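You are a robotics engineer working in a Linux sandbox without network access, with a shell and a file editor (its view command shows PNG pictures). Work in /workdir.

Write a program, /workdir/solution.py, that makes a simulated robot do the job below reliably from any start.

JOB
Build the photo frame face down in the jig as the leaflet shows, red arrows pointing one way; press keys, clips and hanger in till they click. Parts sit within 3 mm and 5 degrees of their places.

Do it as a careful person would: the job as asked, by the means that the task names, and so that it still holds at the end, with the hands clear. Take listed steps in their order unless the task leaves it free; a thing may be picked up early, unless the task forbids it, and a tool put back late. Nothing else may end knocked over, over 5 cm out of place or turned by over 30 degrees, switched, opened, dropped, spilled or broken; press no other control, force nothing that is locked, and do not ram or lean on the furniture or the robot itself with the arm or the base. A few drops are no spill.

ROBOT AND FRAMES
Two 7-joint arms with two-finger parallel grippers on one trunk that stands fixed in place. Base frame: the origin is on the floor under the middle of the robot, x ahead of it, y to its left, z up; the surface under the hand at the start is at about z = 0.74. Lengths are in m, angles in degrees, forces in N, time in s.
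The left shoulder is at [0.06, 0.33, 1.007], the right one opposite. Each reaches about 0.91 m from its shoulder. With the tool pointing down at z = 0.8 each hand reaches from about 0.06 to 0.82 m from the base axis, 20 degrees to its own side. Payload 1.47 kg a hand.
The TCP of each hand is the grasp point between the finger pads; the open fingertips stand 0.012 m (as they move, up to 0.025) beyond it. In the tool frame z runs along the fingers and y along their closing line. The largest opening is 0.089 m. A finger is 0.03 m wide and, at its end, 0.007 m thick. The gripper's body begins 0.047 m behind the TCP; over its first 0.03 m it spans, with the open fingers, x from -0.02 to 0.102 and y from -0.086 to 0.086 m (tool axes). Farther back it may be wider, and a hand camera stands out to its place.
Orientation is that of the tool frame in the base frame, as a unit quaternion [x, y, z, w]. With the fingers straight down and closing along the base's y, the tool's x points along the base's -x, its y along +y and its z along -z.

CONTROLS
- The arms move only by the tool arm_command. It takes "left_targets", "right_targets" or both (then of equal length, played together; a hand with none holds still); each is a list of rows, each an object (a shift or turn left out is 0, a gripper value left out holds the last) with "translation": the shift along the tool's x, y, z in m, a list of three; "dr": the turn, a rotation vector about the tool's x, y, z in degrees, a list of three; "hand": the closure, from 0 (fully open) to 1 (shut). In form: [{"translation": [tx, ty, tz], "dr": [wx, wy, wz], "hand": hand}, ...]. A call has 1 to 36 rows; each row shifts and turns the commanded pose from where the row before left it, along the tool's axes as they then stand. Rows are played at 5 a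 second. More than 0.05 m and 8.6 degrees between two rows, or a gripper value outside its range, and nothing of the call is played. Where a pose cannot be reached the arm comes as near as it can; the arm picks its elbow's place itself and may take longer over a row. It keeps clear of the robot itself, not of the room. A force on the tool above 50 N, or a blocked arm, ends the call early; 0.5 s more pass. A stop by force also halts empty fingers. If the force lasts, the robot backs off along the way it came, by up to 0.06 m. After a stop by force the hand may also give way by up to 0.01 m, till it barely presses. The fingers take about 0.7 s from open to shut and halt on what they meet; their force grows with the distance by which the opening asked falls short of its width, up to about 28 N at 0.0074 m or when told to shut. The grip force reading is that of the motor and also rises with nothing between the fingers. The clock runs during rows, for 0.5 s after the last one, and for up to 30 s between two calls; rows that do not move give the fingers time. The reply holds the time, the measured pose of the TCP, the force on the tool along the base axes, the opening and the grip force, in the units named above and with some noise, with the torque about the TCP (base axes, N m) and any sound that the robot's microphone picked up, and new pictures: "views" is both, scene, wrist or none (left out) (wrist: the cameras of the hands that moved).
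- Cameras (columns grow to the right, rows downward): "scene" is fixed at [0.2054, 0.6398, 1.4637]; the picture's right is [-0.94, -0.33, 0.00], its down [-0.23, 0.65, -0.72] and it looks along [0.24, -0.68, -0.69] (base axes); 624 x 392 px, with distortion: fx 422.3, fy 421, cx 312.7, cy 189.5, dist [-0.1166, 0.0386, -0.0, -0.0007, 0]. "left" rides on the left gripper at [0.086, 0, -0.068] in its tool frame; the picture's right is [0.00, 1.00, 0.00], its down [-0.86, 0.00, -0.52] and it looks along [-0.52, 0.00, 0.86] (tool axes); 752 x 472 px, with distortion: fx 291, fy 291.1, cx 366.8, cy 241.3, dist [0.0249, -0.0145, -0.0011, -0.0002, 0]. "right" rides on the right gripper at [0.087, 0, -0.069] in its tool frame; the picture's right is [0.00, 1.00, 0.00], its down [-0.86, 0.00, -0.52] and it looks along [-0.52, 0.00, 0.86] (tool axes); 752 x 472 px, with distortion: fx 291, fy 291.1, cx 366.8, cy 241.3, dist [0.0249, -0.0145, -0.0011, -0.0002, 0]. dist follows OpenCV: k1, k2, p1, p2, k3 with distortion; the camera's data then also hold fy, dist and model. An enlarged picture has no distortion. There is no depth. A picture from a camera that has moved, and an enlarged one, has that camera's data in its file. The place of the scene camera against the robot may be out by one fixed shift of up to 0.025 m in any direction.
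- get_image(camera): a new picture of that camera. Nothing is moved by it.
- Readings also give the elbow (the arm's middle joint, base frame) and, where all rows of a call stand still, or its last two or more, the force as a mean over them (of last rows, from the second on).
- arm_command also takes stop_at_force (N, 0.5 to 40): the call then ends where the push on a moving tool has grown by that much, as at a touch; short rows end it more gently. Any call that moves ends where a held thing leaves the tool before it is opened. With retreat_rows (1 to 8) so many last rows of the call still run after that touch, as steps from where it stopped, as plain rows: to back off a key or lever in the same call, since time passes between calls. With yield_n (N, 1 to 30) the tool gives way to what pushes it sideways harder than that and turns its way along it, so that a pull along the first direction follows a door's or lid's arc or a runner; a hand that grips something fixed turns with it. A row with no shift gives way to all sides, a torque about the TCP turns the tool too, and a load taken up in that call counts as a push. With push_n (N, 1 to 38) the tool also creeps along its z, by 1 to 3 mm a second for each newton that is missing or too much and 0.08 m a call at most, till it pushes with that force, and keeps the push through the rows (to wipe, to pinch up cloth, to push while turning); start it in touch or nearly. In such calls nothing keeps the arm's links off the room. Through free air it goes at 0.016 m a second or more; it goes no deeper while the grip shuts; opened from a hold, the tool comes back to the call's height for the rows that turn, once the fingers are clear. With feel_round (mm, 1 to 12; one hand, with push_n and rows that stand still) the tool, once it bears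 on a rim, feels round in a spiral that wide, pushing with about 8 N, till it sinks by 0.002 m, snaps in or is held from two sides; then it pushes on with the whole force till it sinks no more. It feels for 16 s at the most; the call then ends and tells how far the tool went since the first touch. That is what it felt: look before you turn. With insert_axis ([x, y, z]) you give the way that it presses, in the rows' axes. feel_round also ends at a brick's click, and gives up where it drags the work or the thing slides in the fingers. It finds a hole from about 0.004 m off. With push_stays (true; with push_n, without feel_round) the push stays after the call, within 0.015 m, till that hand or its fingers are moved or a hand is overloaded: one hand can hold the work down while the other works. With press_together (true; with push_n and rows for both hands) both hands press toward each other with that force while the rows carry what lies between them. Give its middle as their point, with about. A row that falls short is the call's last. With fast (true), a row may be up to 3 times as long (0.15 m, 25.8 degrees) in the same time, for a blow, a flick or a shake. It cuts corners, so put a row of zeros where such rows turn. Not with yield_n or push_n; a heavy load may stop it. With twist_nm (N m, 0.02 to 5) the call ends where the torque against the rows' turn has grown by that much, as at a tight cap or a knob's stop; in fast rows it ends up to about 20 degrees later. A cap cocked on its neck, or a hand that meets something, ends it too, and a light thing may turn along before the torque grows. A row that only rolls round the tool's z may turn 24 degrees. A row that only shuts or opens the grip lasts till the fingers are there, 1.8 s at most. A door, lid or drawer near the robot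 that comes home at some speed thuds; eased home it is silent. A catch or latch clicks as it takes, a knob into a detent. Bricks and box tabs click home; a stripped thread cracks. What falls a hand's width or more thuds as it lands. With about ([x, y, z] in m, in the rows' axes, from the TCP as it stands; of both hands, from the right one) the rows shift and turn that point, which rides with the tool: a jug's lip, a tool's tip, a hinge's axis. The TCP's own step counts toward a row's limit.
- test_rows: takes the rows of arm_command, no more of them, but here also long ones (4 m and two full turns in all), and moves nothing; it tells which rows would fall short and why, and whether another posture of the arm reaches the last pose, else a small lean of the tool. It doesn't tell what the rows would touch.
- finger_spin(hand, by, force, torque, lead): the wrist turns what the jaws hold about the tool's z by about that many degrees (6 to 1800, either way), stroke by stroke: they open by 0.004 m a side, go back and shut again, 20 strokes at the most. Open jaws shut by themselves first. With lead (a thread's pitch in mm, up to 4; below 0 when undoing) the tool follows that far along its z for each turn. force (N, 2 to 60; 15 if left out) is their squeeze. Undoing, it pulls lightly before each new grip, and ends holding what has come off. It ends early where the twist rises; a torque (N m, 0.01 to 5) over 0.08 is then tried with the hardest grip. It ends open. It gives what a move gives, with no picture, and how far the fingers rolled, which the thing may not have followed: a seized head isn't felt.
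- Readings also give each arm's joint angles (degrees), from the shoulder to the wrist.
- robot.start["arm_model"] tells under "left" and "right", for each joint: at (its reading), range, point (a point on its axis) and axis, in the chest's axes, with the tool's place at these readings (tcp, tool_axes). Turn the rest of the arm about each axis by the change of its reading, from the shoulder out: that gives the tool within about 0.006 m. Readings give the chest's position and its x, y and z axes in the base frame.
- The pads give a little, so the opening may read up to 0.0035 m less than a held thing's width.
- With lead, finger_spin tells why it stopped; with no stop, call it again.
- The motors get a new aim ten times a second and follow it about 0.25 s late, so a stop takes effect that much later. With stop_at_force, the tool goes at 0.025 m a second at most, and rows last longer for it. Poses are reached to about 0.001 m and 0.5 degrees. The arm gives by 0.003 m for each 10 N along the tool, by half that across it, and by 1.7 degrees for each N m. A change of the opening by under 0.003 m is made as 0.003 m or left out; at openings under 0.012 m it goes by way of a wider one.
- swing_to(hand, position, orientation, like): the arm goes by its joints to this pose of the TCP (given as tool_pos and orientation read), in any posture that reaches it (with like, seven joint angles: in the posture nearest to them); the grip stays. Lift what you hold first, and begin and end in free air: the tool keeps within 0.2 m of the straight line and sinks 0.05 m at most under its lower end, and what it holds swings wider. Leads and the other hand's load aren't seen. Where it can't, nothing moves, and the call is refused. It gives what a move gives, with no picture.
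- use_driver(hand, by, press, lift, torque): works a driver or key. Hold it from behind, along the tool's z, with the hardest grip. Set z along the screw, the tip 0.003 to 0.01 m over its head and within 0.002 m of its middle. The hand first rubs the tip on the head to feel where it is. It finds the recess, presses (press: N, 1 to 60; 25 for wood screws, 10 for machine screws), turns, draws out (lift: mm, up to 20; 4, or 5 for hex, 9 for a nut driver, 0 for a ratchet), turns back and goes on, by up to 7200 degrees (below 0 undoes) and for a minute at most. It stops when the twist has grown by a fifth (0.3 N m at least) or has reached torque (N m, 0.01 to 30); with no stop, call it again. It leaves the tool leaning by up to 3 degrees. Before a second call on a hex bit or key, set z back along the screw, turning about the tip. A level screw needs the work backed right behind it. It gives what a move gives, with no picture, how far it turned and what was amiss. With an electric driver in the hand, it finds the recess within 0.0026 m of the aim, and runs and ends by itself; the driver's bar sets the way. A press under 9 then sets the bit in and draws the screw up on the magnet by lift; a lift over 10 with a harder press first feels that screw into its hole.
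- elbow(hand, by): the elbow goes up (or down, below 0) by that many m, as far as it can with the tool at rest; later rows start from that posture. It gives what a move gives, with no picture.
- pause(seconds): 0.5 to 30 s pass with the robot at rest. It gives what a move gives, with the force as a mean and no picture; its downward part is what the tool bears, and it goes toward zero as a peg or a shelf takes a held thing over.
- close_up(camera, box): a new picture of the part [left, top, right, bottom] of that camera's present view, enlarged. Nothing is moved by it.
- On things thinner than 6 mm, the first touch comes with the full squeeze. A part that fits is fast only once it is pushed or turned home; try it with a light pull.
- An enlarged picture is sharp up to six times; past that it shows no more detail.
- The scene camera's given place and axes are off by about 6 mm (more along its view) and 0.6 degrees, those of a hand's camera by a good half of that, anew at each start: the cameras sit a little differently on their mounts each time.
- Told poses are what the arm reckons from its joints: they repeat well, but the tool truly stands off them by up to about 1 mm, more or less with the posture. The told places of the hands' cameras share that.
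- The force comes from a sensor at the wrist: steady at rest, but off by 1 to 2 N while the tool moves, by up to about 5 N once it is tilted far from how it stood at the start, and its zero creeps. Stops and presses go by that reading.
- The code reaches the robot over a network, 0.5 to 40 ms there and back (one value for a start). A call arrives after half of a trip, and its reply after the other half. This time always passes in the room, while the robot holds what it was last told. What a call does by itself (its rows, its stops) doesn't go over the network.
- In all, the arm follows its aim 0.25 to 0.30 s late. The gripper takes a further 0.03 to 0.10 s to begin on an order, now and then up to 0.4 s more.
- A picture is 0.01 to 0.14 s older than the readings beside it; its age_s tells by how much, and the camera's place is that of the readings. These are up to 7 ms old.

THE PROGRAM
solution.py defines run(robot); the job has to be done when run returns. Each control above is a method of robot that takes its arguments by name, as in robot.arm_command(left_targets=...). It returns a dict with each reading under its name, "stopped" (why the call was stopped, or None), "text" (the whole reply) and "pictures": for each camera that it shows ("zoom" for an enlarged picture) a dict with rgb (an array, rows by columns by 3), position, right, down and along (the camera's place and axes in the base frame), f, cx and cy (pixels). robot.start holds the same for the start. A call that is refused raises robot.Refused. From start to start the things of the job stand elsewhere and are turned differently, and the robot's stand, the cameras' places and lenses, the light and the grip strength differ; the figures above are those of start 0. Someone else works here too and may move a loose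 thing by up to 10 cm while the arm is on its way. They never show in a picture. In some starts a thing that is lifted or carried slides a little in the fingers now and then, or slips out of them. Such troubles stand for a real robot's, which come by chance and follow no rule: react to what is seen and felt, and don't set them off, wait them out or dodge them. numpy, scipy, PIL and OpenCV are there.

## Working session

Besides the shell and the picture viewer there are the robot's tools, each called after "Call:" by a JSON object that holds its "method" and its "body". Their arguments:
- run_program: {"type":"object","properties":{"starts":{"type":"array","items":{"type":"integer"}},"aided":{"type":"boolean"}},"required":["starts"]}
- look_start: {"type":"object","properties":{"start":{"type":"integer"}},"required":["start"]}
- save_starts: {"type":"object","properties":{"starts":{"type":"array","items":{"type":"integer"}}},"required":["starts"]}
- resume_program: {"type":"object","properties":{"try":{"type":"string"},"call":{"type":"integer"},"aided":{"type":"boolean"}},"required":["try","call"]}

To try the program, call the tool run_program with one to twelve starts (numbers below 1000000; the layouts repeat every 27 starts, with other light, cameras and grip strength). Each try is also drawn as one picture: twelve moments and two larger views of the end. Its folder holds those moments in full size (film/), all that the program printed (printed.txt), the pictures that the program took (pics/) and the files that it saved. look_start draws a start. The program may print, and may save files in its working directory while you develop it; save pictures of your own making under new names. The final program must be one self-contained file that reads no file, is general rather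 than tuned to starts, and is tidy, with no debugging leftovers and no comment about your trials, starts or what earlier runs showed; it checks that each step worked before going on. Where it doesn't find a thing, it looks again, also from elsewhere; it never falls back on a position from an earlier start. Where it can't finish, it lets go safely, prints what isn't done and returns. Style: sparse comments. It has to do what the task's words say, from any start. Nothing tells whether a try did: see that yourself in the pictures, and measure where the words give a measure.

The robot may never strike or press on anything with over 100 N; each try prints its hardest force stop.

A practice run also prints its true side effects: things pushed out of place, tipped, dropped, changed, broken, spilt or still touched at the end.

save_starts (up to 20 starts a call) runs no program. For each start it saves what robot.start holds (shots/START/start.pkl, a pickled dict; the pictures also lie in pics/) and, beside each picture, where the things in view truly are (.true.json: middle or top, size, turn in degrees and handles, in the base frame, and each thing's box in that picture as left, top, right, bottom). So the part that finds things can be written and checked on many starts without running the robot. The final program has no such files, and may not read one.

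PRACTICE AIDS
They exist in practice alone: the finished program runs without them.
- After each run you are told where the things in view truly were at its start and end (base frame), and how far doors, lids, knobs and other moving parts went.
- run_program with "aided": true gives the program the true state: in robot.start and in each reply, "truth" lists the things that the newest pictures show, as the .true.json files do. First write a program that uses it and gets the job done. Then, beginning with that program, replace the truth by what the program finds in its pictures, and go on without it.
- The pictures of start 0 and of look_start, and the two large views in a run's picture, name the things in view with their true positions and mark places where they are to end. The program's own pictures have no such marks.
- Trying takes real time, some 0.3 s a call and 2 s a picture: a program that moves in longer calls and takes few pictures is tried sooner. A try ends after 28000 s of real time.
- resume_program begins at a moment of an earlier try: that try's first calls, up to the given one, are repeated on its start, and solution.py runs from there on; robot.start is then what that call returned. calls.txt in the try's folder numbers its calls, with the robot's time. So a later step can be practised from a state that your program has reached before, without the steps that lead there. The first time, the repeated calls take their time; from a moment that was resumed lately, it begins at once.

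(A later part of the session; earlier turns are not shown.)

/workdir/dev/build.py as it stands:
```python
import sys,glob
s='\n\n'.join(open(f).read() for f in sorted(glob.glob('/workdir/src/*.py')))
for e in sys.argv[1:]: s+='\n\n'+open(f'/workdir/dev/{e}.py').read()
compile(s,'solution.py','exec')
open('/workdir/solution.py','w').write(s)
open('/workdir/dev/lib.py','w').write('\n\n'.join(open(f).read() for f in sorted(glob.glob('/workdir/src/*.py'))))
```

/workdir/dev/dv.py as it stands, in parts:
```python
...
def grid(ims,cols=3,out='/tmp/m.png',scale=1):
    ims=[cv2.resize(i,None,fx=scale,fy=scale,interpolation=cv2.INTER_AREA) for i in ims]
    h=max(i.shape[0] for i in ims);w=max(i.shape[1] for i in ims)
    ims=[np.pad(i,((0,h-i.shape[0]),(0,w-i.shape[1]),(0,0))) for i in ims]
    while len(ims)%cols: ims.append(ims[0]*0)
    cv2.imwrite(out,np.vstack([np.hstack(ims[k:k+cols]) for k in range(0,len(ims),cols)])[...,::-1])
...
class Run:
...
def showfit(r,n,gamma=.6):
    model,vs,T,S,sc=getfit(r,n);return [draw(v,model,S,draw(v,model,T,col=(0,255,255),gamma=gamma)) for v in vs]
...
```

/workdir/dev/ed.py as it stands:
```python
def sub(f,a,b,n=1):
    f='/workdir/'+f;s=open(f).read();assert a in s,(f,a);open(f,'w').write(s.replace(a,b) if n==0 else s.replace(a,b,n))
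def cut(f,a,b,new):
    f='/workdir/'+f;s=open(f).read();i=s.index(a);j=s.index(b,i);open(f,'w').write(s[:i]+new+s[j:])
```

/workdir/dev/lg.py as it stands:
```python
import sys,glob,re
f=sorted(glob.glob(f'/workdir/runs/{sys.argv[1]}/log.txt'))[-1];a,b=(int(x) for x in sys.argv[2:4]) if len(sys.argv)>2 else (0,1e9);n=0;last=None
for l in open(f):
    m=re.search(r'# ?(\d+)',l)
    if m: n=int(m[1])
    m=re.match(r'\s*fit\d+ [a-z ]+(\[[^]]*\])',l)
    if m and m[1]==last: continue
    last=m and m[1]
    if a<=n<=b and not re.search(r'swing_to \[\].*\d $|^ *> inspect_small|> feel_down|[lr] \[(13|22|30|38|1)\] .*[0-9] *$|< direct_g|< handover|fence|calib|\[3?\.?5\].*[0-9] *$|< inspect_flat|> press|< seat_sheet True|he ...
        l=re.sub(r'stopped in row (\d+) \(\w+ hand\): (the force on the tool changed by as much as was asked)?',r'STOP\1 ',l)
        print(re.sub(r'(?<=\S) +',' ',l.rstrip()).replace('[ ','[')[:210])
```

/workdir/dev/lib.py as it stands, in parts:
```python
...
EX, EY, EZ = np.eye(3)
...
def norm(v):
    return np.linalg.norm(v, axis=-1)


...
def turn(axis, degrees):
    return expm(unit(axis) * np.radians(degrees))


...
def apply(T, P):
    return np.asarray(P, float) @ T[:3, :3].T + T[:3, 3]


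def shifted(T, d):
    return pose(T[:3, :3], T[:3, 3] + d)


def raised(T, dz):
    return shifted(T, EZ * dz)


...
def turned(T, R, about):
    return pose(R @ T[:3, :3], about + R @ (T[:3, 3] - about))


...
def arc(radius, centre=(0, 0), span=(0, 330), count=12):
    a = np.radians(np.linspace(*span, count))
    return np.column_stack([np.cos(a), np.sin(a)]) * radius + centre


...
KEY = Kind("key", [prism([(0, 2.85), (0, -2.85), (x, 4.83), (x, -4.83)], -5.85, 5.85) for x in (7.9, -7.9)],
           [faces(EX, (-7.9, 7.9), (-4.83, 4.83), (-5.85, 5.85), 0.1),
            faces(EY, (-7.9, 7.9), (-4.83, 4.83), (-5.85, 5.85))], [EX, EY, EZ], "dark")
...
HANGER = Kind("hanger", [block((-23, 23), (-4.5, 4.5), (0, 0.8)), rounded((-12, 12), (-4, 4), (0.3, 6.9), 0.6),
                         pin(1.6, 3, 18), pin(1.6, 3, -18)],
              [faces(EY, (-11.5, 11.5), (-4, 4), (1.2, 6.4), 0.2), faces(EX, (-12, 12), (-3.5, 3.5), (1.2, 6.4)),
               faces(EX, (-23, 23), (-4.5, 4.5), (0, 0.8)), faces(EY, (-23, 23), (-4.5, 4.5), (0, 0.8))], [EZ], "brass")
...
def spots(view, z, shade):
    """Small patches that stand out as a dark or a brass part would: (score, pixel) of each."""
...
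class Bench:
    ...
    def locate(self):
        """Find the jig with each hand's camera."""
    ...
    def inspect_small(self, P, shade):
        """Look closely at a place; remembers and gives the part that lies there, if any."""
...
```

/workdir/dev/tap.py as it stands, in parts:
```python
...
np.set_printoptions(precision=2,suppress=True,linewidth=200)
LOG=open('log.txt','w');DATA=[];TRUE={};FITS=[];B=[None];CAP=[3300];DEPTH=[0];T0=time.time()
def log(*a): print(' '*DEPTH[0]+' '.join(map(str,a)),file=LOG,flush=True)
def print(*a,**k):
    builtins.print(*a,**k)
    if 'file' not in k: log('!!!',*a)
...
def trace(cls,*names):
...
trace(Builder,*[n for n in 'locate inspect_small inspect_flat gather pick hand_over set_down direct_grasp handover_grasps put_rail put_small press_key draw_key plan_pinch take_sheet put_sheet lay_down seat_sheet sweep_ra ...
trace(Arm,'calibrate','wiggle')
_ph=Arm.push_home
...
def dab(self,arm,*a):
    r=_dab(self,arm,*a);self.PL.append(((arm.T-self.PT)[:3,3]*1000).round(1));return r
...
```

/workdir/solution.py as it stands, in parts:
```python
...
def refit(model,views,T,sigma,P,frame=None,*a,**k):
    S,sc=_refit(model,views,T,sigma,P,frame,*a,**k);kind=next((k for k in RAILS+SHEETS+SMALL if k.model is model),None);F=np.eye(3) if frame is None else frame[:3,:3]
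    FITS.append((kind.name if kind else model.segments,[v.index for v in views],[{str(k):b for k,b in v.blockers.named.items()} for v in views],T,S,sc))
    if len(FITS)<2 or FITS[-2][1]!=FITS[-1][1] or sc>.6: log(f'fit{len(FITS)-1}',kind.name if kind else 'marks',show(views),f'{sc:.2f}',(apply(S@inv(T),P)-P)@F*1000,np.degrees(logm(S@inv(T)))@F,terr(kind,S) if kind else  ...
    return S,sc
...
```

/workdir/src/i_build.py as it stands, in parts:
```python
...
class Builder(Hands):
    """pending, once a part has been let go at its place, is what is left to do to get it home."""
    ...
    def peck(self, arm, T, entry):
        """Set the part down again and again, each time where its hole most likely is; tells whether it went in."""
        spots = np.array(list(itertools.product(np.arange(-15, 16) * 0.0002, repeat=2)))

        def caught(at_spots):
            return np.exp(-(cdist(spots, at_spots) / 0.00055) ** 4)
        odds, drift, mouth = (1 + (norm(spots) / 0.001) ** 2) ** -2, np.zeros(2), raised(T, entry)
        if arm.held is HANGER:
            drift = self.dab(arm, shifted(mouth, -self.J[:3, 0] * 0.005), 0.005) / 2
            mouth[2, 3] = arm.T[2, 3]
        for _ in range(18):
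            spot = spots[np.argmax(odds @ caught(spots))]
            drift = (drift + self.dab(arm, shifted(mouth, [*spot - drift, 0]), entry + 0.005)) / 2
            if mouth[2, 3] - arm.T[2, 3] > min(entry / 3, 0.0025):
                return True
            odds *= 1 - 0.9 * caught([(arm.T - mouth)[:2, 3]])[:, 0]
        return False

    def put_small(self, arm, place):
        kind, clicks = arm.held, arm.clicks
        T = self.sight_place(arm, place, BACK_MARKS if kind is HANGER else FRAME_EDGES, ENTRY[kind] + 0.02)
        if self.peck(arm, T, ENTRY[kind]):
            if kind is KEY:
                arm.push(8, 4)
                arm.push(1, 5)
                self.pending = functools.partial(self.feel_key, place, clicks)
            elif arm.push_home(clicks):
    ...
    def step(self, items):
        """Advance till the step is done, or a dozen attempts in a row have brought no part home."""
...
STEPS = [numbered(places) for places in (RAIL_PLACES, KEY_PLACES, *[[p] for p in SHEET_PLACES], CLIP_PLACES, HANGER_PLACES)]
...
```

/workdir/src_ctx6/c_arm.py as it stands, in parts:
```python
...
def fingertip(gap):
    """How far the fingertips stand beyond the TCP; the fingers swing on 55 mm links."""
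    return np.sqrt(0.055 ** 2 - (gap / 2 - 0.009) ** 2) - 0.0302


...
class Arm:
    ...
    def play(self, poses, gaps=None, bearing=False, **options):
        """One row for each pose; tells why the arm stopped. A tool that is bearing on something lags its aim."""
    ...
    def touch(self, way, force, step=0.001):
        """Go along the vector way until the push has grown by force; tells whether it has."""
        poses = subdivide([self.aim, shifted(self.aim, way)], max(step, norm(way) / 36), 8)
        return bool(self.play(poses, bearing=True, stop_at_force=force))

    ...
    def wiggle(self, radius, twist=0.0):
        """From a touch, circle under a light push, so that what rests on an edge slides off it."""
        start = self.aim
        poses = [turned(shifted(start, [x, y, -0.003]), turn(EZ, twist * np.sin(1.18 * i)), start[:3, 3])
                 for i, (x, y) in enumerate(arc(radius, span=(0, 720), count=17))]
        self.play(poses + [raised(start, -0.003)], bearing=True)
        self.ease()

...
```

```bash
cd /workdir && python3 dev/lg.py 026_start95 | cut -c1-150 | tail -n +6 | head -110
```

```text
< inspect_small <key [-159. 444. -3.] up [0. -1. -0.01] err [-0.5 0.5 0.3] tilt 91/90 yaw 167/-14.0> 1.7s
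> pick #77 <key [-132. 223. 7.] up [0. -0. 1.] err [-0.2 0.9 0.3] tilt 0/0 yaw -17/28.0> <G right w9.7 1.82 z[0. 0. -1.] in[5. 0. 24.99]>
 fit0 key [v23 v24] 0.92 [-0.4 -0.64 0.28] [-0.53 -2. 0.28] err [-0.6 0.2 0.6] tilt 2/0 yaw -17/28.0
 shut 0.0099 [-0.1 0.7 0.9]
> put_small #97 right T[92. -67. 24.]
 fit1 marks [v25 v26] 0.95 [0.66 -0.73 -0.33] [0. 0. 0.25]
 fit8 key [v27] 0.83 [0.45 -0.03 0.07] [0.16 -0.39 -0.2 ] err [-0.8 0.9 0.3] tilt 0/2 yaw 45/90.0
 # 110 r [4] [634.2 -101.8 803.3] [0.1, 0.7, 1.4] 0.0099 STOP19
 pecks key right 1 [0.1 0. 6.3]
 # 111 r [8] [633.9 -102. 803.3] [-0.1, 1.3, 7.5] 0.0099
 # 112 r [1] [633.9 -101.9 803.3] [0.3, 0.9, 1.5] 0.0099
# 120 r [2] [602.3 -97.7 802.3] [0.3, 1.0, 1.5] 0.0 STOP19
# 121 r [3] [602.3 -97.6 802.3] [-0.1, 0.9, 3.5] 0.0
# 126 r [2] [637.7 -97.6 803.4] [-0.3, 0.9, 1.7] 0.0 STOP17
# 127 r [3] [637. -97.8 803.3] [0.2, 1.2, 3.0] 0.0
heights right [1.] lean 0
> pick #129 <key [-36. 453. -2.] up [-0.01 0.01 1. ] err [-0.2 0.4 0.4] tilt 1/180 yaw -144/-9.0> <G left w9.7 1.84 z[0. 0. -1.] in[5. 0. 24.99]>
 fit9 key [v28 v29] 0.93 [0.15 0.07 -0.33] [-0.21 0.58 -0.13] err [-0.1 0.4 0.1] tilt 0/180 yaw -144/-9.0
 shut 0.0099 [-0.4 -0.1 0.4]
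> put_small #146 left T[92. 67. 24.]
 fit10 marks [v30 v31] 0.87 [0.17 0.36 -0.14] [-0.01 0. 0.24]
 fit17 key [v32] 0.89 [0.75 0.01 -0.07] [0.11 0.68 0.12] err [-0.3 0.7 -0.8] tilt 1/179 yaw -45/90.0
 # 159 l [4] [634.4 39.9 809.4] [-0.6, 0.3, 1.1] 0.0099 STOP13
 # 165 l [4] [634.1 40.1 809.4] [-0.6, 0.2, 1.0] 0.0099 STOP11
 # 167 l [4] [632.5 39.3 809.5] [-0.3, 0.0, 1.0] 0.0099 STOP11
 # 173 l [4] [634.5 39.6 809.3] [-0.6, 0.3, 0.8] 0.0099 STOP11
 # 179 l [4] [634.2 39.4 809.5] [-0.6, 0.3, 1.0] 0.0099 STOP12
 # 185 l [4] [633.6 40.1 809.5] [-0.7, 0.3, 1.0] 0.0099 STOP12
 # 191 l [4] [633. 39. 809.] [-0.7, 0.2, 0.8] 0.0099 STOP12
 # 197 l [4] [632.9 39.9 809.6] [-0.8, 0.3, 1.0] 0.0099 STOP12
 # 203 l [4] [633.6 39.2 809. ] [-0.3, 0.0, 0.0] 0.0099 STOP11
 # 205 l [4] [633.2 41.1 809.4] [-0.7, 0.0, 1.2] 0.0099 STOP11
 # 211 l [4] [634.1 40.5 809.3] [-0.2, -0.1, 1.0] 0.0099 STOP11
 # 217 l [4] [635.5 40.5 809.5] [-0.7, 0.3, 1.3] 0.0099 STOP12
 # 223 l [4] [634.1 38.9 809.6] [-0.2, 0.2, 1.3] 0.0099 STOP11
 # 229 l [4] [635.2 40.5 809.3] [0.1, 0.2, 1.0] 0.0099 STOP11
 # 235 l [4] [635.6 39.6 809.4] [-0.3, 0.2, 1.0] 0.0099 STOP12
 # 241 l [4] [634.3 41.2 809.5] [-0.4, 0.0, 1.2] 0.0099 STOP12
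 # 247 l [4] [634.8 39. 809.4] [-0.8, 0.3, 0.8] 0.0099 STOP11
 # 253 l [4] [633.6 40.5 809.4] [-0.7, 0.3, 1.4] 0.0099 STOP11
 pecks key left 18 [0.5 0.1 10.9] [0.2 0.3 10.9] [-1.4 -0.5 11. ] [0.6 -0.2 10.8] [0.3 -0.4 11. ] [-0.3 0.3 11. ] [-0.9 -0.8 10.5] [-1. 0.1 11.1] [-0.
< put_small False 0.9s
> put_small #255 left T[92. 67. 24.]
 fit18 marks [v33 v34] 0.76 [1.04 -0.51 1.8 ] [-0.01 0.01 0.05]
 fit25 key [v35] 0.86 [-0.02 0.01 -0.08] [-0.01 0.19 0.06] err [-0.3 0.7 -0.5] tilt 0/179 yaw -45/90.0
 # 268 l [4] [634.7 39.9 809.5] [-0.5, 0.3, 1.4] 0.0099 STOP11
 # 274 l [4] [634. 40.2 809.4] [-0.4, 0.4, 1.5] 0.0099 STOP11
 # 280 l [4] [634. 39.4 809.6] [-0.2, 0.3, 0.8] 0.0099 STOP12
 # 283 l [4] [632.3 40.1 809.4] [-0.4, 0.3, 1.4] 0.0099 STOP11
 # 288 l [4] [633.3 40.3 809.6] [-0.3, 0.6, 1.2] 0.0099 STOP11
 # 294 l [4] [632.9 39.4 809.4] [-0.2, 0.4, 1.2] 0.0099 STOP11
 # 300 l [4] [633.6 40.9 809.5] [-0.5, 0.5, 1.4] 0.0099 STOP11
 # 303 l [4] [635. 40.3 809.6] [-0.4, 0.3, 1.3] 0.0099 STOP12
 # 308 l [4] [633.6 39.2 803.3] [-0.4, 0.5, 1.6] 0.0099 STOP20
 pecks key left 9 [0.8 -0. 11.2] [0.1 0.3 11.1] [0.1 -0.5 11.3] [-1.6 0.2 11.1] [-0.6 0.4 11.3] [-1. -0.5 11.1] [-0.3 1. 11.2] [1.1 0.4 11.3] [-0.3 -0
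 # 309 l [8] [632.8 39.5 802.9] [-0.5, 0.9, 8.2] 0.0099
 # 310 l [1] [633. 39.4 803.1] [0.0, 0.4, 1.3] 0.0099
# 319 l [2] [603.4 35.4 802.2] [-0.2, 0.2, 1.3] 0.0 STOP19
# 320 l [3] [603.4 35.4 802.2] [0.2, -0.5, 3.8] 0.0
# 325 l [2] [637.9 35.7 802. ] [0.1, 0.3, 1.5] 0.0 STOP19
# 326 l [3] [637.9 35.7 802. ] [0.6, -0.5, 3.8] 0.0
heights left [-0.2] lean 0
> draw_key #328 T[92. 67. 24.]
 fit26 marks [v36 v37] 0.82 [0.52 -0.62 -0.75] [0.04 -0.04 -0.14]
 shut 0.03 [-0.9 0.9 0.6]
 fit33 marks [v38 v39] 0.94 [-0.1 0.63 -0.16] [0.1 0.01 -0.15]
 # 351 r [12] [636.8 -52.3 808.5] [-0.6, 0.7, -0.3] 0.03
 shut 0.0099 [-0.4 0.3 0.7]
 # 361 r [10] [637.1 -52.5 799.3] [-1.8, 0.2, 3.9] 0.03
 > set_down #367 left
  # 371 l [2.5] [397.9 154.7 778.6] [-0.5, 0.1, 1.0] 0.0099 STOP18
 < inspect_small <key [-135. 174. 6.] up [-0. -0.01 1. ] err [0.5 0.7 0. ] tilt 0/180 yaw 134/89.0> 1.5s
!!! Looking again: the key was the wrong way up.
> pick #385 <key [-135. 174. 6.] up [-0. 0.01 -1. ] err [0.5 0.7 0. ] tilt 180/180 yaw 134/89.0> <G left w9.7 1.62 z[0. 0. 1.] in[5. 0. 26.18]>
 fit40 key [v43 v44] 0.92 [-0.33 -0.14 0.07] [-0.38 -0.26 -0.18] err [0.2 0.6 0.1] tilt 179/180 yaw 134/89.0
 shut 0.0099 [-0.2 0.1 0.6]
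> hand_over #401 <G left w9.7 1.62 z[0. 0. 1.] in[5. 0. 26.18]> <G right w15.8 1.37 z[0. 0. -1.] in[6. 0. 26.34]> T[506. -30. 923.]
Traceback (most recent call last):
  File "solution.py", line 2504, in run
    try: _run(Tap(robot))
         ~~~~^^^^^^^^^^^^
  File "solution.py", line 2513, in _run
    b.step(STEPS[1]);print(b.unpressed)
    ~~~~~~^^^^^^^^^^
  File "solution.py", line 2364, in step
    if self.advance(items):
       ~~~~~~~~~~~~^^^^^^^
  File "solution.py", line 2350, in advance
    self.fit_part(part, place)
    ~~~~~~~~~~~~~^^^^^^^^^^^^^
  File "solution.py", line 2280, in fit_part
    arm = self.take(part, place)
  File "solution.py", line 1861, in take
    self.hand_over(*plan)
    ~~~~~~~~~~~~~~^^^^^^^
  File "solution.py", line 2459, in w
    try: r=_f(self,*a,**k)
           ~~^^^^^^^^^^^^^
  File "solution.py", line 1805, in hand_over
    seen, score = refit(model, views, S, (1.5, 1.5, 0.3, 1, 1, 1), P, axes(taker.T[:3, 1], P - views[-1].eye), 3)
                  ~~~~~^^^^^^^^^^^^^^^^^^^^^^^^^^^^^^^^^^^^^^^^^^^^^^^^^^^^^^^^^^^^^^^^^^^^^^^^^^^^^^^^^^^^^^^^^^
  File "solution.py", line 2467, in refit
    FITS.append((kind.name if kind else model.segments,[v.index for v in views],[{str(k):b for k,b in v.blockers.named.items()} for v in views],T,S,sc
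                                        ^^^^^^^^^^^^^^
AttributeError: 'Solid' object has no attribute 'segments'

!!! calls 409 pics 47 t 911 cpu 19 real 568
```

```bash
cd /workdir/dev && sed -i 's/kind=next((k for k in RAILS+SHEETS+SMALL if k.model is model),None)/kind=next((k for k in RAILS+SHEETS+SMALL if k.model is model or getattr(model,"pieces",0) is k.solid.pieces or isinstance(model,Solid) and np.array_equal(model.points,k.solid.points)),None)/' tap.py && sed -n '106,118p;183,254p' ../src/b_vision.py && cat > t2.py <<'E'
from dv import *
r=Run('026*');ims=showfit(r,10)+showfit(r,17)+showfit(r,18)[1:]
grid(ims,2)
E
python3 t2.py
```

```text
class Solid:
    """A union of convex pieces, known by its silhouette."""

    def __init__(self, pieces, shade=None):
        hulls = [ConvexHull(P) for P in pieces]
        self.pieces = [h.points[h.vertices] for h in hulls]
        self.planes = [np.unique(h.equations.round(7), axis=0) for h in hulls]
        self.points = np.vstack(self.pieces)
        self.shade = shade

    def placed(self, T):
        return [apply(T, P) for P in self.pieces]

def visible_outline(model, view, T, spacing=5):
    X, n = model.outline(view, T, spacing)
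    P = apply(T, X)
    uv = view.project(P)
    seen = ((uv > 4) & (uv < np.array(view.rgb.shape[1::-1]) - 5)).all(1)
    if view.blockers is not None and seen.any():
        seen[seen] = ~view.blockers.hide(view.eye, P[seen])
    return P[seen], uv[seen], n[seen]


def support(model, views, T, within=1.5):
    """Share of the model's outline that lies on edges of the pictures."""
    hits = []
    for view, pose_in_view in zip(views, T if isinstance(T, list) else [T] * len(views)):
        _, uv, n = visible_outline(model, view, pose_in_view)
        if len(uv):
            offset, strength = find_edges(view, uv, n, within + 1, model.shade)
            hits.append(ramp(strength, 0.1, 0.45) * (1 - ramp(np.abs(offset), within, within + 1.5)))
    return sum(h.sum() for h in hits) / max(sum(len(h) for h in hits), 20)


def solve_within(A, b, low, high):
    """Solve the normal equations, holding at its bound each unknown that would pass it."""
    x, free = np.zeros(len(b)), np.ones(len(b), bool)
    while True:
        x[free] = np.linalg.solve(A[free][:, free], b[free] - A[free][:, ~free] @ x[~free])
        within = np.clip(x, low, high)
        worst = np.argmax(np.abs(x - within) / (high - low))
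        if x[worst] == within[worst]:
            return x
        x[worst], free[worst] = within[worst], False


def fit(model, views, T, sigma, reaches=(8, 5, 3, 2, 2), frame=None, slack=0.2, within=1.5):
    """Move the pose T until the model lies on the pictures' edges; gives pose and support.

    sigma tells how far T may be off (twice that at most): mm along, then degrees about the axes of frame.
    slack is how far (mm) each picture's camera may be off against the others.
    """
    start, T = T, T.copy()
    F = np.eye(3) if frame is None else frame[:3, :3]
    loose = slack if len(views) > 1 else 1e-4
    sigma = np.r_[np.array(sigma[:3]) * MM, np.radians(sigma[3:]), [loose * MM] * (2 * len(views))]
    prior, limit = sigma ** -2, np.r_[2 * sigma[:6], 8 * sigma[6:]]
    shifts = np.zeros((len(views), 2))
    for reach in reaches:
        off = np.r_[(T[:3, 3] - start[:3, 3]) @ F, logm(T[:3, :3] @ start[:3, :3].T) @ F, shifts.ravel()]
        rows, offsets, weights = [], [], []
        for k, view in enumerate(views):
            P, uv, n = visible_outline(model, view, shifted(T, view.C[:3, :2] @ shifts[k]))
            if not len(P):
                continue
            offset, strength = find_edges(view, uv, n, reach, model.shade)
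            d = view.local(P)
            g = np.column_stack([n, -np.sum(n * d[:, :2], 1) / d[:, 2]]) * view.f / d[:, 2:]
            J = np.zeros((len(P), len(prior)))
            J[:, 6 + 2 * k:8 + 2 * k] = g[:, :2]
            g = g @ view.C[:3, :3].T
            J[:, :3], J[:, 3:6] = g @ F, np.cross(P - T[:3, 3], g) @ F
            rows.append(J)
            offsets.append(offset)
            weights.append(strength ** 2)
        if not rows:
            return start, 0.0
        J, r, strength = np.vstack(rows), np.concatenate(offsets), np.concatenate(weights)
        x = np.zeros(len(prior))
        for scale in (reach, reach / 2, reach / 3, reach / 4):
            w = strength / (1 + ((r - J @ x) / max(scale, 0.7)) ** 2) ** 1.5 / max(1, reach / 3)
            x = solve_within((J.T * w) @ J + np.diag(prior), J.T @ (w * r) - prior * off, -limit - off, limit - off)
        T = pose(expm(F @ x[3:6]) @ T[:3, :3], T[:3, 3] + F @ x[:3])
        shifts += x[6:].reshape(-1, 2)
    return T, support(model, views, [shifted(T, v.C[:3, :2] @ s) for v, s in zip(views, shifts)], within)
```

View /tmp/m.png

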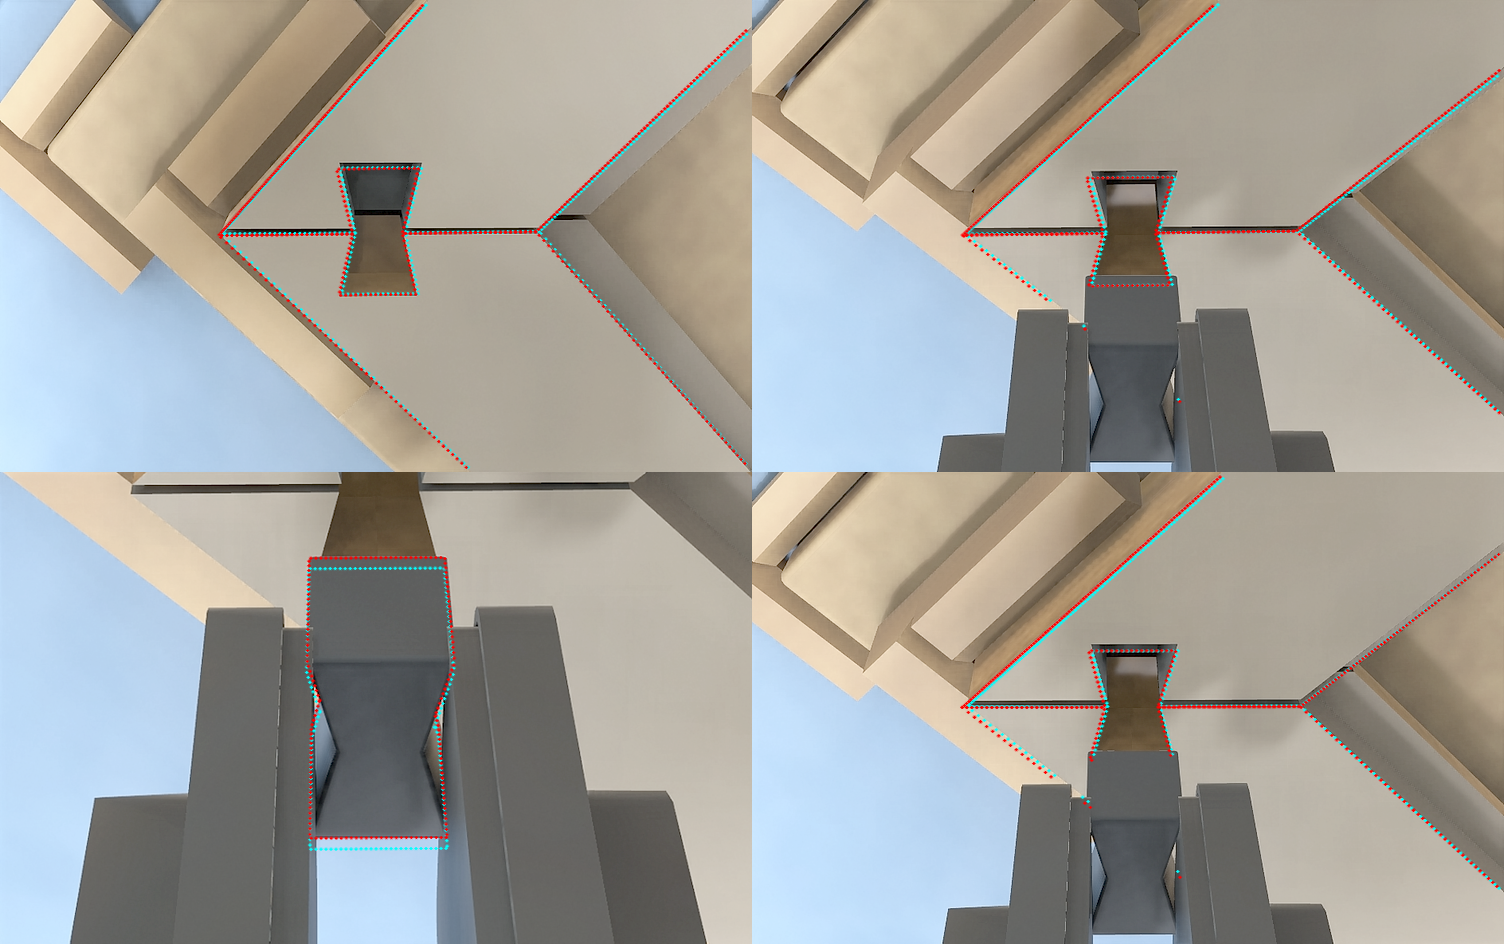

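```bash
cd /workdir/dev && cat > t2.py <<'E'
from ed import *
I='src/i_build.py';C='src/c_arm.py'
cut(C,'        """From a touch, circle under',"        self.play(poses + [raised(start, -0.003)]",'''        """From a touch, spiral under a light push, so that what rests on an edge slides off it."""
        start = self.aim
        spiral = arc(radius, span=(0, 1080), count=31) * np.linspace(0.4, 1, 31)[:, None]
        poses = [turned(shifted(start, [x, y, -0.003]), turn(EZ, twist * np.sin(0.9 * i)), apply(start, EZ * fingertip(self.gap)))
                 for i, (x, y) in enumerate(spiral)]
''')
cut(I,"        def caught(at_spots)","        return False\n\n    def put_small",'''        odds, drift, mouth = (1 + (norm(spots) / 0.001) ** 2) ** -2, np.zeros(2), raised(T, entry)

        def caught(at_spots):
            return np.exp(-(cdist(spots, at_spots) / 0.0009) ** 4)

        def sunk():
            return mouth[2, 3] - arm.T[2, 3] > entry / 3.5
        if arm.held is HANGER:
            drift = self.dab(arm, shifted(mouth, -self.J[:3, 0] * 0.005), 0.005) / 2
            mouth[2, 3] = arm.T[2, 3]
        for _ in range(8):
            spot = spots[np.argmax(odds @ caught(spots))]
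            drift = (drift + self.dab(arm, shifted(mouth, [*spot - drift, 0]), entry + 0.005)) / 2
            odds *= 1 - 0.8 * caught([(arm.T - mouth)[:2, 3]])[:, 0]
            if not sunk():
                arm.wiggle(0.0014, 1.5)
                arm.touch(-EZ * (entry + 0.005), 4, 0.0007)
            if sunk():
                return True
''')
sub(I,"* 0.0002, repeat=2)))\n\n        odds","* 0.0002, repeat=2)))\n        odds")
sub('dev/tap.py',"trace(Arm,'calibrate','wiggle')","""trace(Arm,'calibrate')
_wg=Arm.wiggle
def wiggle(self,*a):
    p=self.T[:3,3];_wg(self,*a);log('wiggle',(self.T[:3,3]-p)*1000,self.force)
Arm.wiggle=wiggle""")
E
python3 t2.py; cd ..; cat > dev/e13.py <<'E'
def _run(robot):
    CAP[0]=robot.start['time']+1500
    b=Builder(robot);b.home.update(STEPS[0]);b.locate()
    for i,P in enumerate(([0.414,0.19,0.755],[0.506,0.421,0.746],[0.66,0.253,0.755],[0.387,0.412,0.745])):
        p=b.inspect_small(np.array(P),'dark');p.tries=i*.1
        if i==1: p.T=min((p.T @ twin for twin in KEY.twins), key=lambda T: T[2, 2]);p.twins=[twin for twin in KEY.twins if twin[2, 2] > 0]
    b.step(STEPS[1]);print(b.unpressed)
E
python3 dev/build.py tap e13; python3 dev/lint.py; cat dev/lg.py
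```

```text
unused run
unused run
no attr set() | lines 2411 longest 144
import sys,glob,re
f=sorted(glob.glob(f'/workdir/runs/{sys.argv[1]}/log.txt'))[-1];a,b=(int(x) for x in sys.argv[2:4]) if len(sys.argv)>2 else (0,1e9);n=0;last=None
for l in open(f):
    m=re.search(r'# ?(\d+)',l)
    if m: n=int(m[1])
    m=re.match(r'\s*fit\d+ [a-z ]+(\[[^]]*\])',l)
    if m and m[1]==last: continue
    last=m and m[1]
    if a<=n<=b and not re.search(r'swing_to \[\].*\d $|^ *> inspect_small|> feel_down|[lr] \[(13|22|30|38|1)\] .*[0-9] *$|< direct_g|< handover|fence|calib|\[3?\.?5\].*[0-9] *$|< inspect_flat|> press|< seat_sheet True|heard: snap *$|> gather|< gather|> direct_g|> handover_g|< put.*True|< press True',l):
        l=re.sub(r'stopped in row (\d+) \(\w+ hand\): (the force on the tool changed by as much as was asked)?',r'STOP\1 ',l)
        print(re.sub(r'(?<=\S) +',' ',l.rstrip()).replace('[ ','[')[:210])
```

Call:
{"method": "resume_program", "body": {"try": "020_start95", "call": 192, "aided": true}}

```text
start 95: the program ran to its end; ended at 1101 s after 493 calls; force stops 0; side effects: none; picture: runs/027_start95/film.png
truly, at the start (base frame, m): short frame rail middle [0.555, 0.205, 0.759], turned 0.0 degrees; long frame rail middle [0.494, 0.102, 0.759], turned 176.0 degrees; short frame rail middle [0.555, 0.277, 0.759], turned 0.0 degrees; long frame rail middle [0.555, 0.349, 0.759], turned 0.0 degrees; small glass pane middle [0.63, -0.247, 0.775], turned 0.0 degrees; mounted photo middle [0.5, -0.247, 0.775], turned 0.0 degrees; photo back middle [0.57, -0.402, 0.776], turned -90.0 degrees; bow tie key middle [0.414, 0.19, 0.755], turned 28.0 degrees; back clip middle [0.559, -0.154, 0.754], turned 107.0 degrees; bow tie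 key middle [0.66, 0.253, 0.755], turned 96.0 degrees; back clip middle [0.439, -0.35, 0.754], turned 153.0 degrees; bow tie key middle [0.506, 0.421, 0.746], turned -9.0 degrees; back clip middle [0.362, -0.488, 0.745], turned -122.0 degrees; bow tie key middle [0.387, 0.412, 0.745], turned -14.0 degrees; back clip middle [0.438, -0.414, 0.754], turned 86.0 degrees; toothed brass hanger middle [0.357, -0.16, 0.75], turned -168.0 degrees
truly, at the end (base frame, m): short frame rail middle [0.635, -0.032, 0.768], turned -90.0 degrees; long frame rail middle [0.546, -0.097, 0.768], turned -180.0 degrees; short frame rail middle [0.457, -0.033, 0.768], turned 90.0 degrees; long frame rail middle [0.545, 0.031, 0.768], turned 0.0 degrees; small glass pane middle [0.63, -0.247, 0.775], turned 0.0 degrees; mounted photo middle [0.5, -0.247, 0.775], turned 0.0 degrees; photo back middle [0.57, -0.402, 0.776], turned -90.0 degrees; bow tie key middle [0.638, -0.099, 0.772], turned 90.0 degrees; back clip middle [0.559, -0.154, 0.754], turned 107.0 degrees; back clip middle [0.439, -0.35, 0.754], turned 153.0 degrees; bow tie key middle [0.637, 0.035, 0.772], turned -177.0 degrees; back clip middle [0.362, -0.488, 0.745], turned -122.0 degrees; bow tie key middle [0.453, 0.034, 0.772], turned -90.0 degrees; back clip middle [0.438, -0.414, 0.754], turned 86.0 degrees; toothed brass hanger middle [0.357, -0.16, 0.75], turned -168.0 degrees; joining jig middle [0.546, -0.032, 0.76], turned -90.0 degrees
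Looking again: the key was the wrong way up.
{}
calls 493 pics 61 t 1101 cpu 27 real 803
```

```bash
cd /workdir && python3 dev/lg.py 027_start95 | grep -v '^ *#\|marks' | cut -c1-150 | tail -n +7 | head -90
```

```text
> pick #77 <key [-131. 223. 7.] up [0. -0. 1.] err [0. 0.9 0.4] tilt 0/0 yaw -17/28.0> <G right w9.7 1.82 z[0. 0. -1.] in[5. 0. 24.99]>
 fit0 key [v23 v24] 0.94 [-0.91 -0.54 -0.76] [-0.03 -0.3 0.14] err [-0.9 0.4 -0.3] tilt 0/0 yaw -17/28.0
 shut 0.0099 [-0.3 0.7 1.2]
> put_small #94 right T[92. -67. 24.]
 fit8 key [v27] 0.90 [0.1 0.09 -0.01] [-0.41 0.87 -0.24] err [-0.6 0.5 -1.2] tilt 1/0 yaw 46/90.0
 pecks key right 1 [0.1 0.6 7.1]
heights right [1.] lean 0
> pick #124 <key [-37. 453. -2.] up [-0. -0.01 -1. ] err [-0.3 0.4 0.3] tilt 179/180 yaw -144/-9.0> <G left w9.7 1.58 z[0. 0. 1.] in[-0. 0. 26.16]>
 fit9 key [v28 v29] 0.95 [0. -0.14 -0.25] [0.4 0.05 0.1 ] err [-0.3 0.2 0. ] tilt 180/180 yaw -144/-9.0
 shut 0.0099 [-0.6 0. 0.2]
> hand_over #141 <G left w9.7 1.58 z[0. 0. 1.] in[-0. 0. 26.16]> <G right w15.8 1.37 z[0. 0. -1.] in[6. 0. 26.34]> T[505. -30. 922.]
 fit10 key [v30 v31] 0.91 [-0.47 0.22 -0.21] [0.05 1.01 -0.23] err [-1.3 -0.5 -0. ] tilt 89/90 yaw -180/-1.0
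 shut 0.0159 [0.2 0.7 1.2]
> put_small #163 right T[92. 67. 24.]
 fit18 key [v34] 0.81 [0.25 -0.03 0.03] [0.1 -2.22 0.03] err [-0.4 0.9 0.1] tilt 2/1 yaw -45/180.0
 pecks key right 1 [0.4 0.8 6.5]
heights right [1.2] lean 0
> pick #197 <key [117. 285. 7.] up [0.01 0. 1. ] err [0.1 1.1 0.1] tilt 0/0 yaw 51/96.0> <G left w9.7 1.83 z[0. 0. -1.] in[5. 0. 24.99]>
 fit19 key [v35 v36] 0.95 [-0.21 -0.29 -0.19] [0.19 -0.61 -0.14] err [-0.1 0.8 -0.1] tilt 1/0 yaw 51/96.0
 shut 0.0099 [-0.2 -0.1 0.4]
> put_small #216 left T[-92. -67. 24.]
 fit27 key [v39] 0.80 [-0.4 -0.04 -0.03] [0.07 0.37 0.24] err [0.7 0.8 0.1] tilt 0/1 yaw -45/0.0
 pecks key left 1 [0.3 0.2 6. ]
heights right [1.] lean 0
> pick #250 <key [-156. 445. -3.] up [-0. 1. -0.01] err [-0.5 0.6 0.3] tilt 90/90 yaw -13/-14.0> <G left w15.8 0.76 z[0. -1. 0.01] in[18. 0. 20.79]>
 fit28 key [v40 v41] 0.87 [0.12 0.56 -1.64] [1.89 -0.57 0. ] err [-0.4 1.1 -1.4] tilt 92/90 yaw -13/-14.0
 shut 0.0159 [-0.5 0.3 0.6]
> hand_over #264 <G left w15.8 0.76 z[0. -1. 0.01] in[18. 0. 20.79]> <G right w15.8 1.44 z[0. 0. -1.] in[6. 0. 26.34]> T[505. -34. 845.]
 fit29 key [v42 v43] 0.99 [-2.67 -0.82 -0.6 ] [-1.06 2. -0.12] err [-1. 0.5 -0.5] tilt 44/137 yaw 1/-35.0
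 shut 0.0159 [-0.8 0.7 0.6]
> put_small #283 right T[-92. 67. 24.]
 fit37 key [v46] 0.73 [-0.3 0.01 -0.02] [0.02 1.08 0.1 ] err [-0.4 0.2 0. ] tilt 1/179 yaw 45/-1.0
 wiggle [0.5 -0.5 0.2] [-0.8 0.7 1.1]
 wiggle [0.7 -1.6 -0.4] [-0.4 1.6 0.5]
 pecks key right 2 [0.2 0.2 11.9] [-0.3 0.3 12.1]
heights right [-0.1] lean 0
> draw_key #330 T[-92. 67. 24.]
 shut 0.03 [-0.5 1. 0.5]
 shut 0.0099 [-0.8 0.4 1. ]
 > set_down #365 left
 < inspect_small <key [-134. 175. 6.] up [-0. -0.01 1. ] err [0.5 0.3 0.2] tilt 0/180 yaw -132/3.0> 1.7s
!!! Looking again: the key was the wrong way up.
> pick #383 <key [-134. 175. 6.] up [-0. 0.01 -1. ] err [0.5 0.3 0.2] tilt 180/180 yaw -132/3.0> <G left w9.7 1.63 z[0. 0. 1.] in[5. 0. 26.18]>
 fit56 key [v54 v55] 0.96 [-0.1 -0.13 0.33] [-1.61 0.44 -0.06] err [0.4 0.1 0.5] tilt 179/180 yaw -132/3.0
 shut 0.0099 [-0.1 0.2 0.7]
> hand_over #396 <G left w9.7 1.63 z[0. 0. 1.] in[5. 0. 26.18]> <G right w15.8 1.44 z[0. 0. -1.] in[6. 0. 26.34]> T[506. -30. 923.]
 fit57 key [v56 v57] 0.89 [-0.56 -0.38 -0.45] [-0.93 0.98 0.46] err [-1.5 0.1 -0.2] tilt 89/90 yaw -179/1.0
 shut 0.0159 [-1. 0.9 0.5]
> put_small #420 right T[-92. 67. 24.]
 fit65 key [v60] 0.82 [-0.18 0. 0.02] [0.05 -2.25 0.03] err [-0.7 0.7 0.2] tilt 2/2 yaw 45/-90.0
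 pecks key right 1 [-0.7 0.5 5.4]
heights right [1.4] lean 0
 push True [-0.3, 2.6, 13.5] [-0.2 -0.8 -1. ] [-0.4 1.6 0.8]
 push True [-1.4, -0.3, 14.4] [-0.6 -0.1 -1.3] [-0.5 1.3 0.3]
 push True [-0.1, 2.4, 12.3] [-0.5 -0.1 -1.1] [-0.6 1.4 0.4]
 push True [0.4, 1.8, 12.5] [-0.3 -0.1 -1.4] [-0.4 1.4 0.3]
!!! {}
!!! calls 493 pics 61 t 1101 cpu 27 real 803
```

```bash
cd /workdir && sed -i 's/CAP=\[3300\]/CAP=[3800]/' dev/tap.py && python3 dev/build.py tap && cd dev && timeout 500 python3 k1.py 2>&1 | tail -5 | cut -c1-200
```

```text
Traceback (most recent call last):
  File "/workdir/dev/k1.py", line 3, in <module>
    for n in range(int(sys.argv[1]),27,2):
                       ~~~~~~~~^^^
IndexError: list index out of range
```

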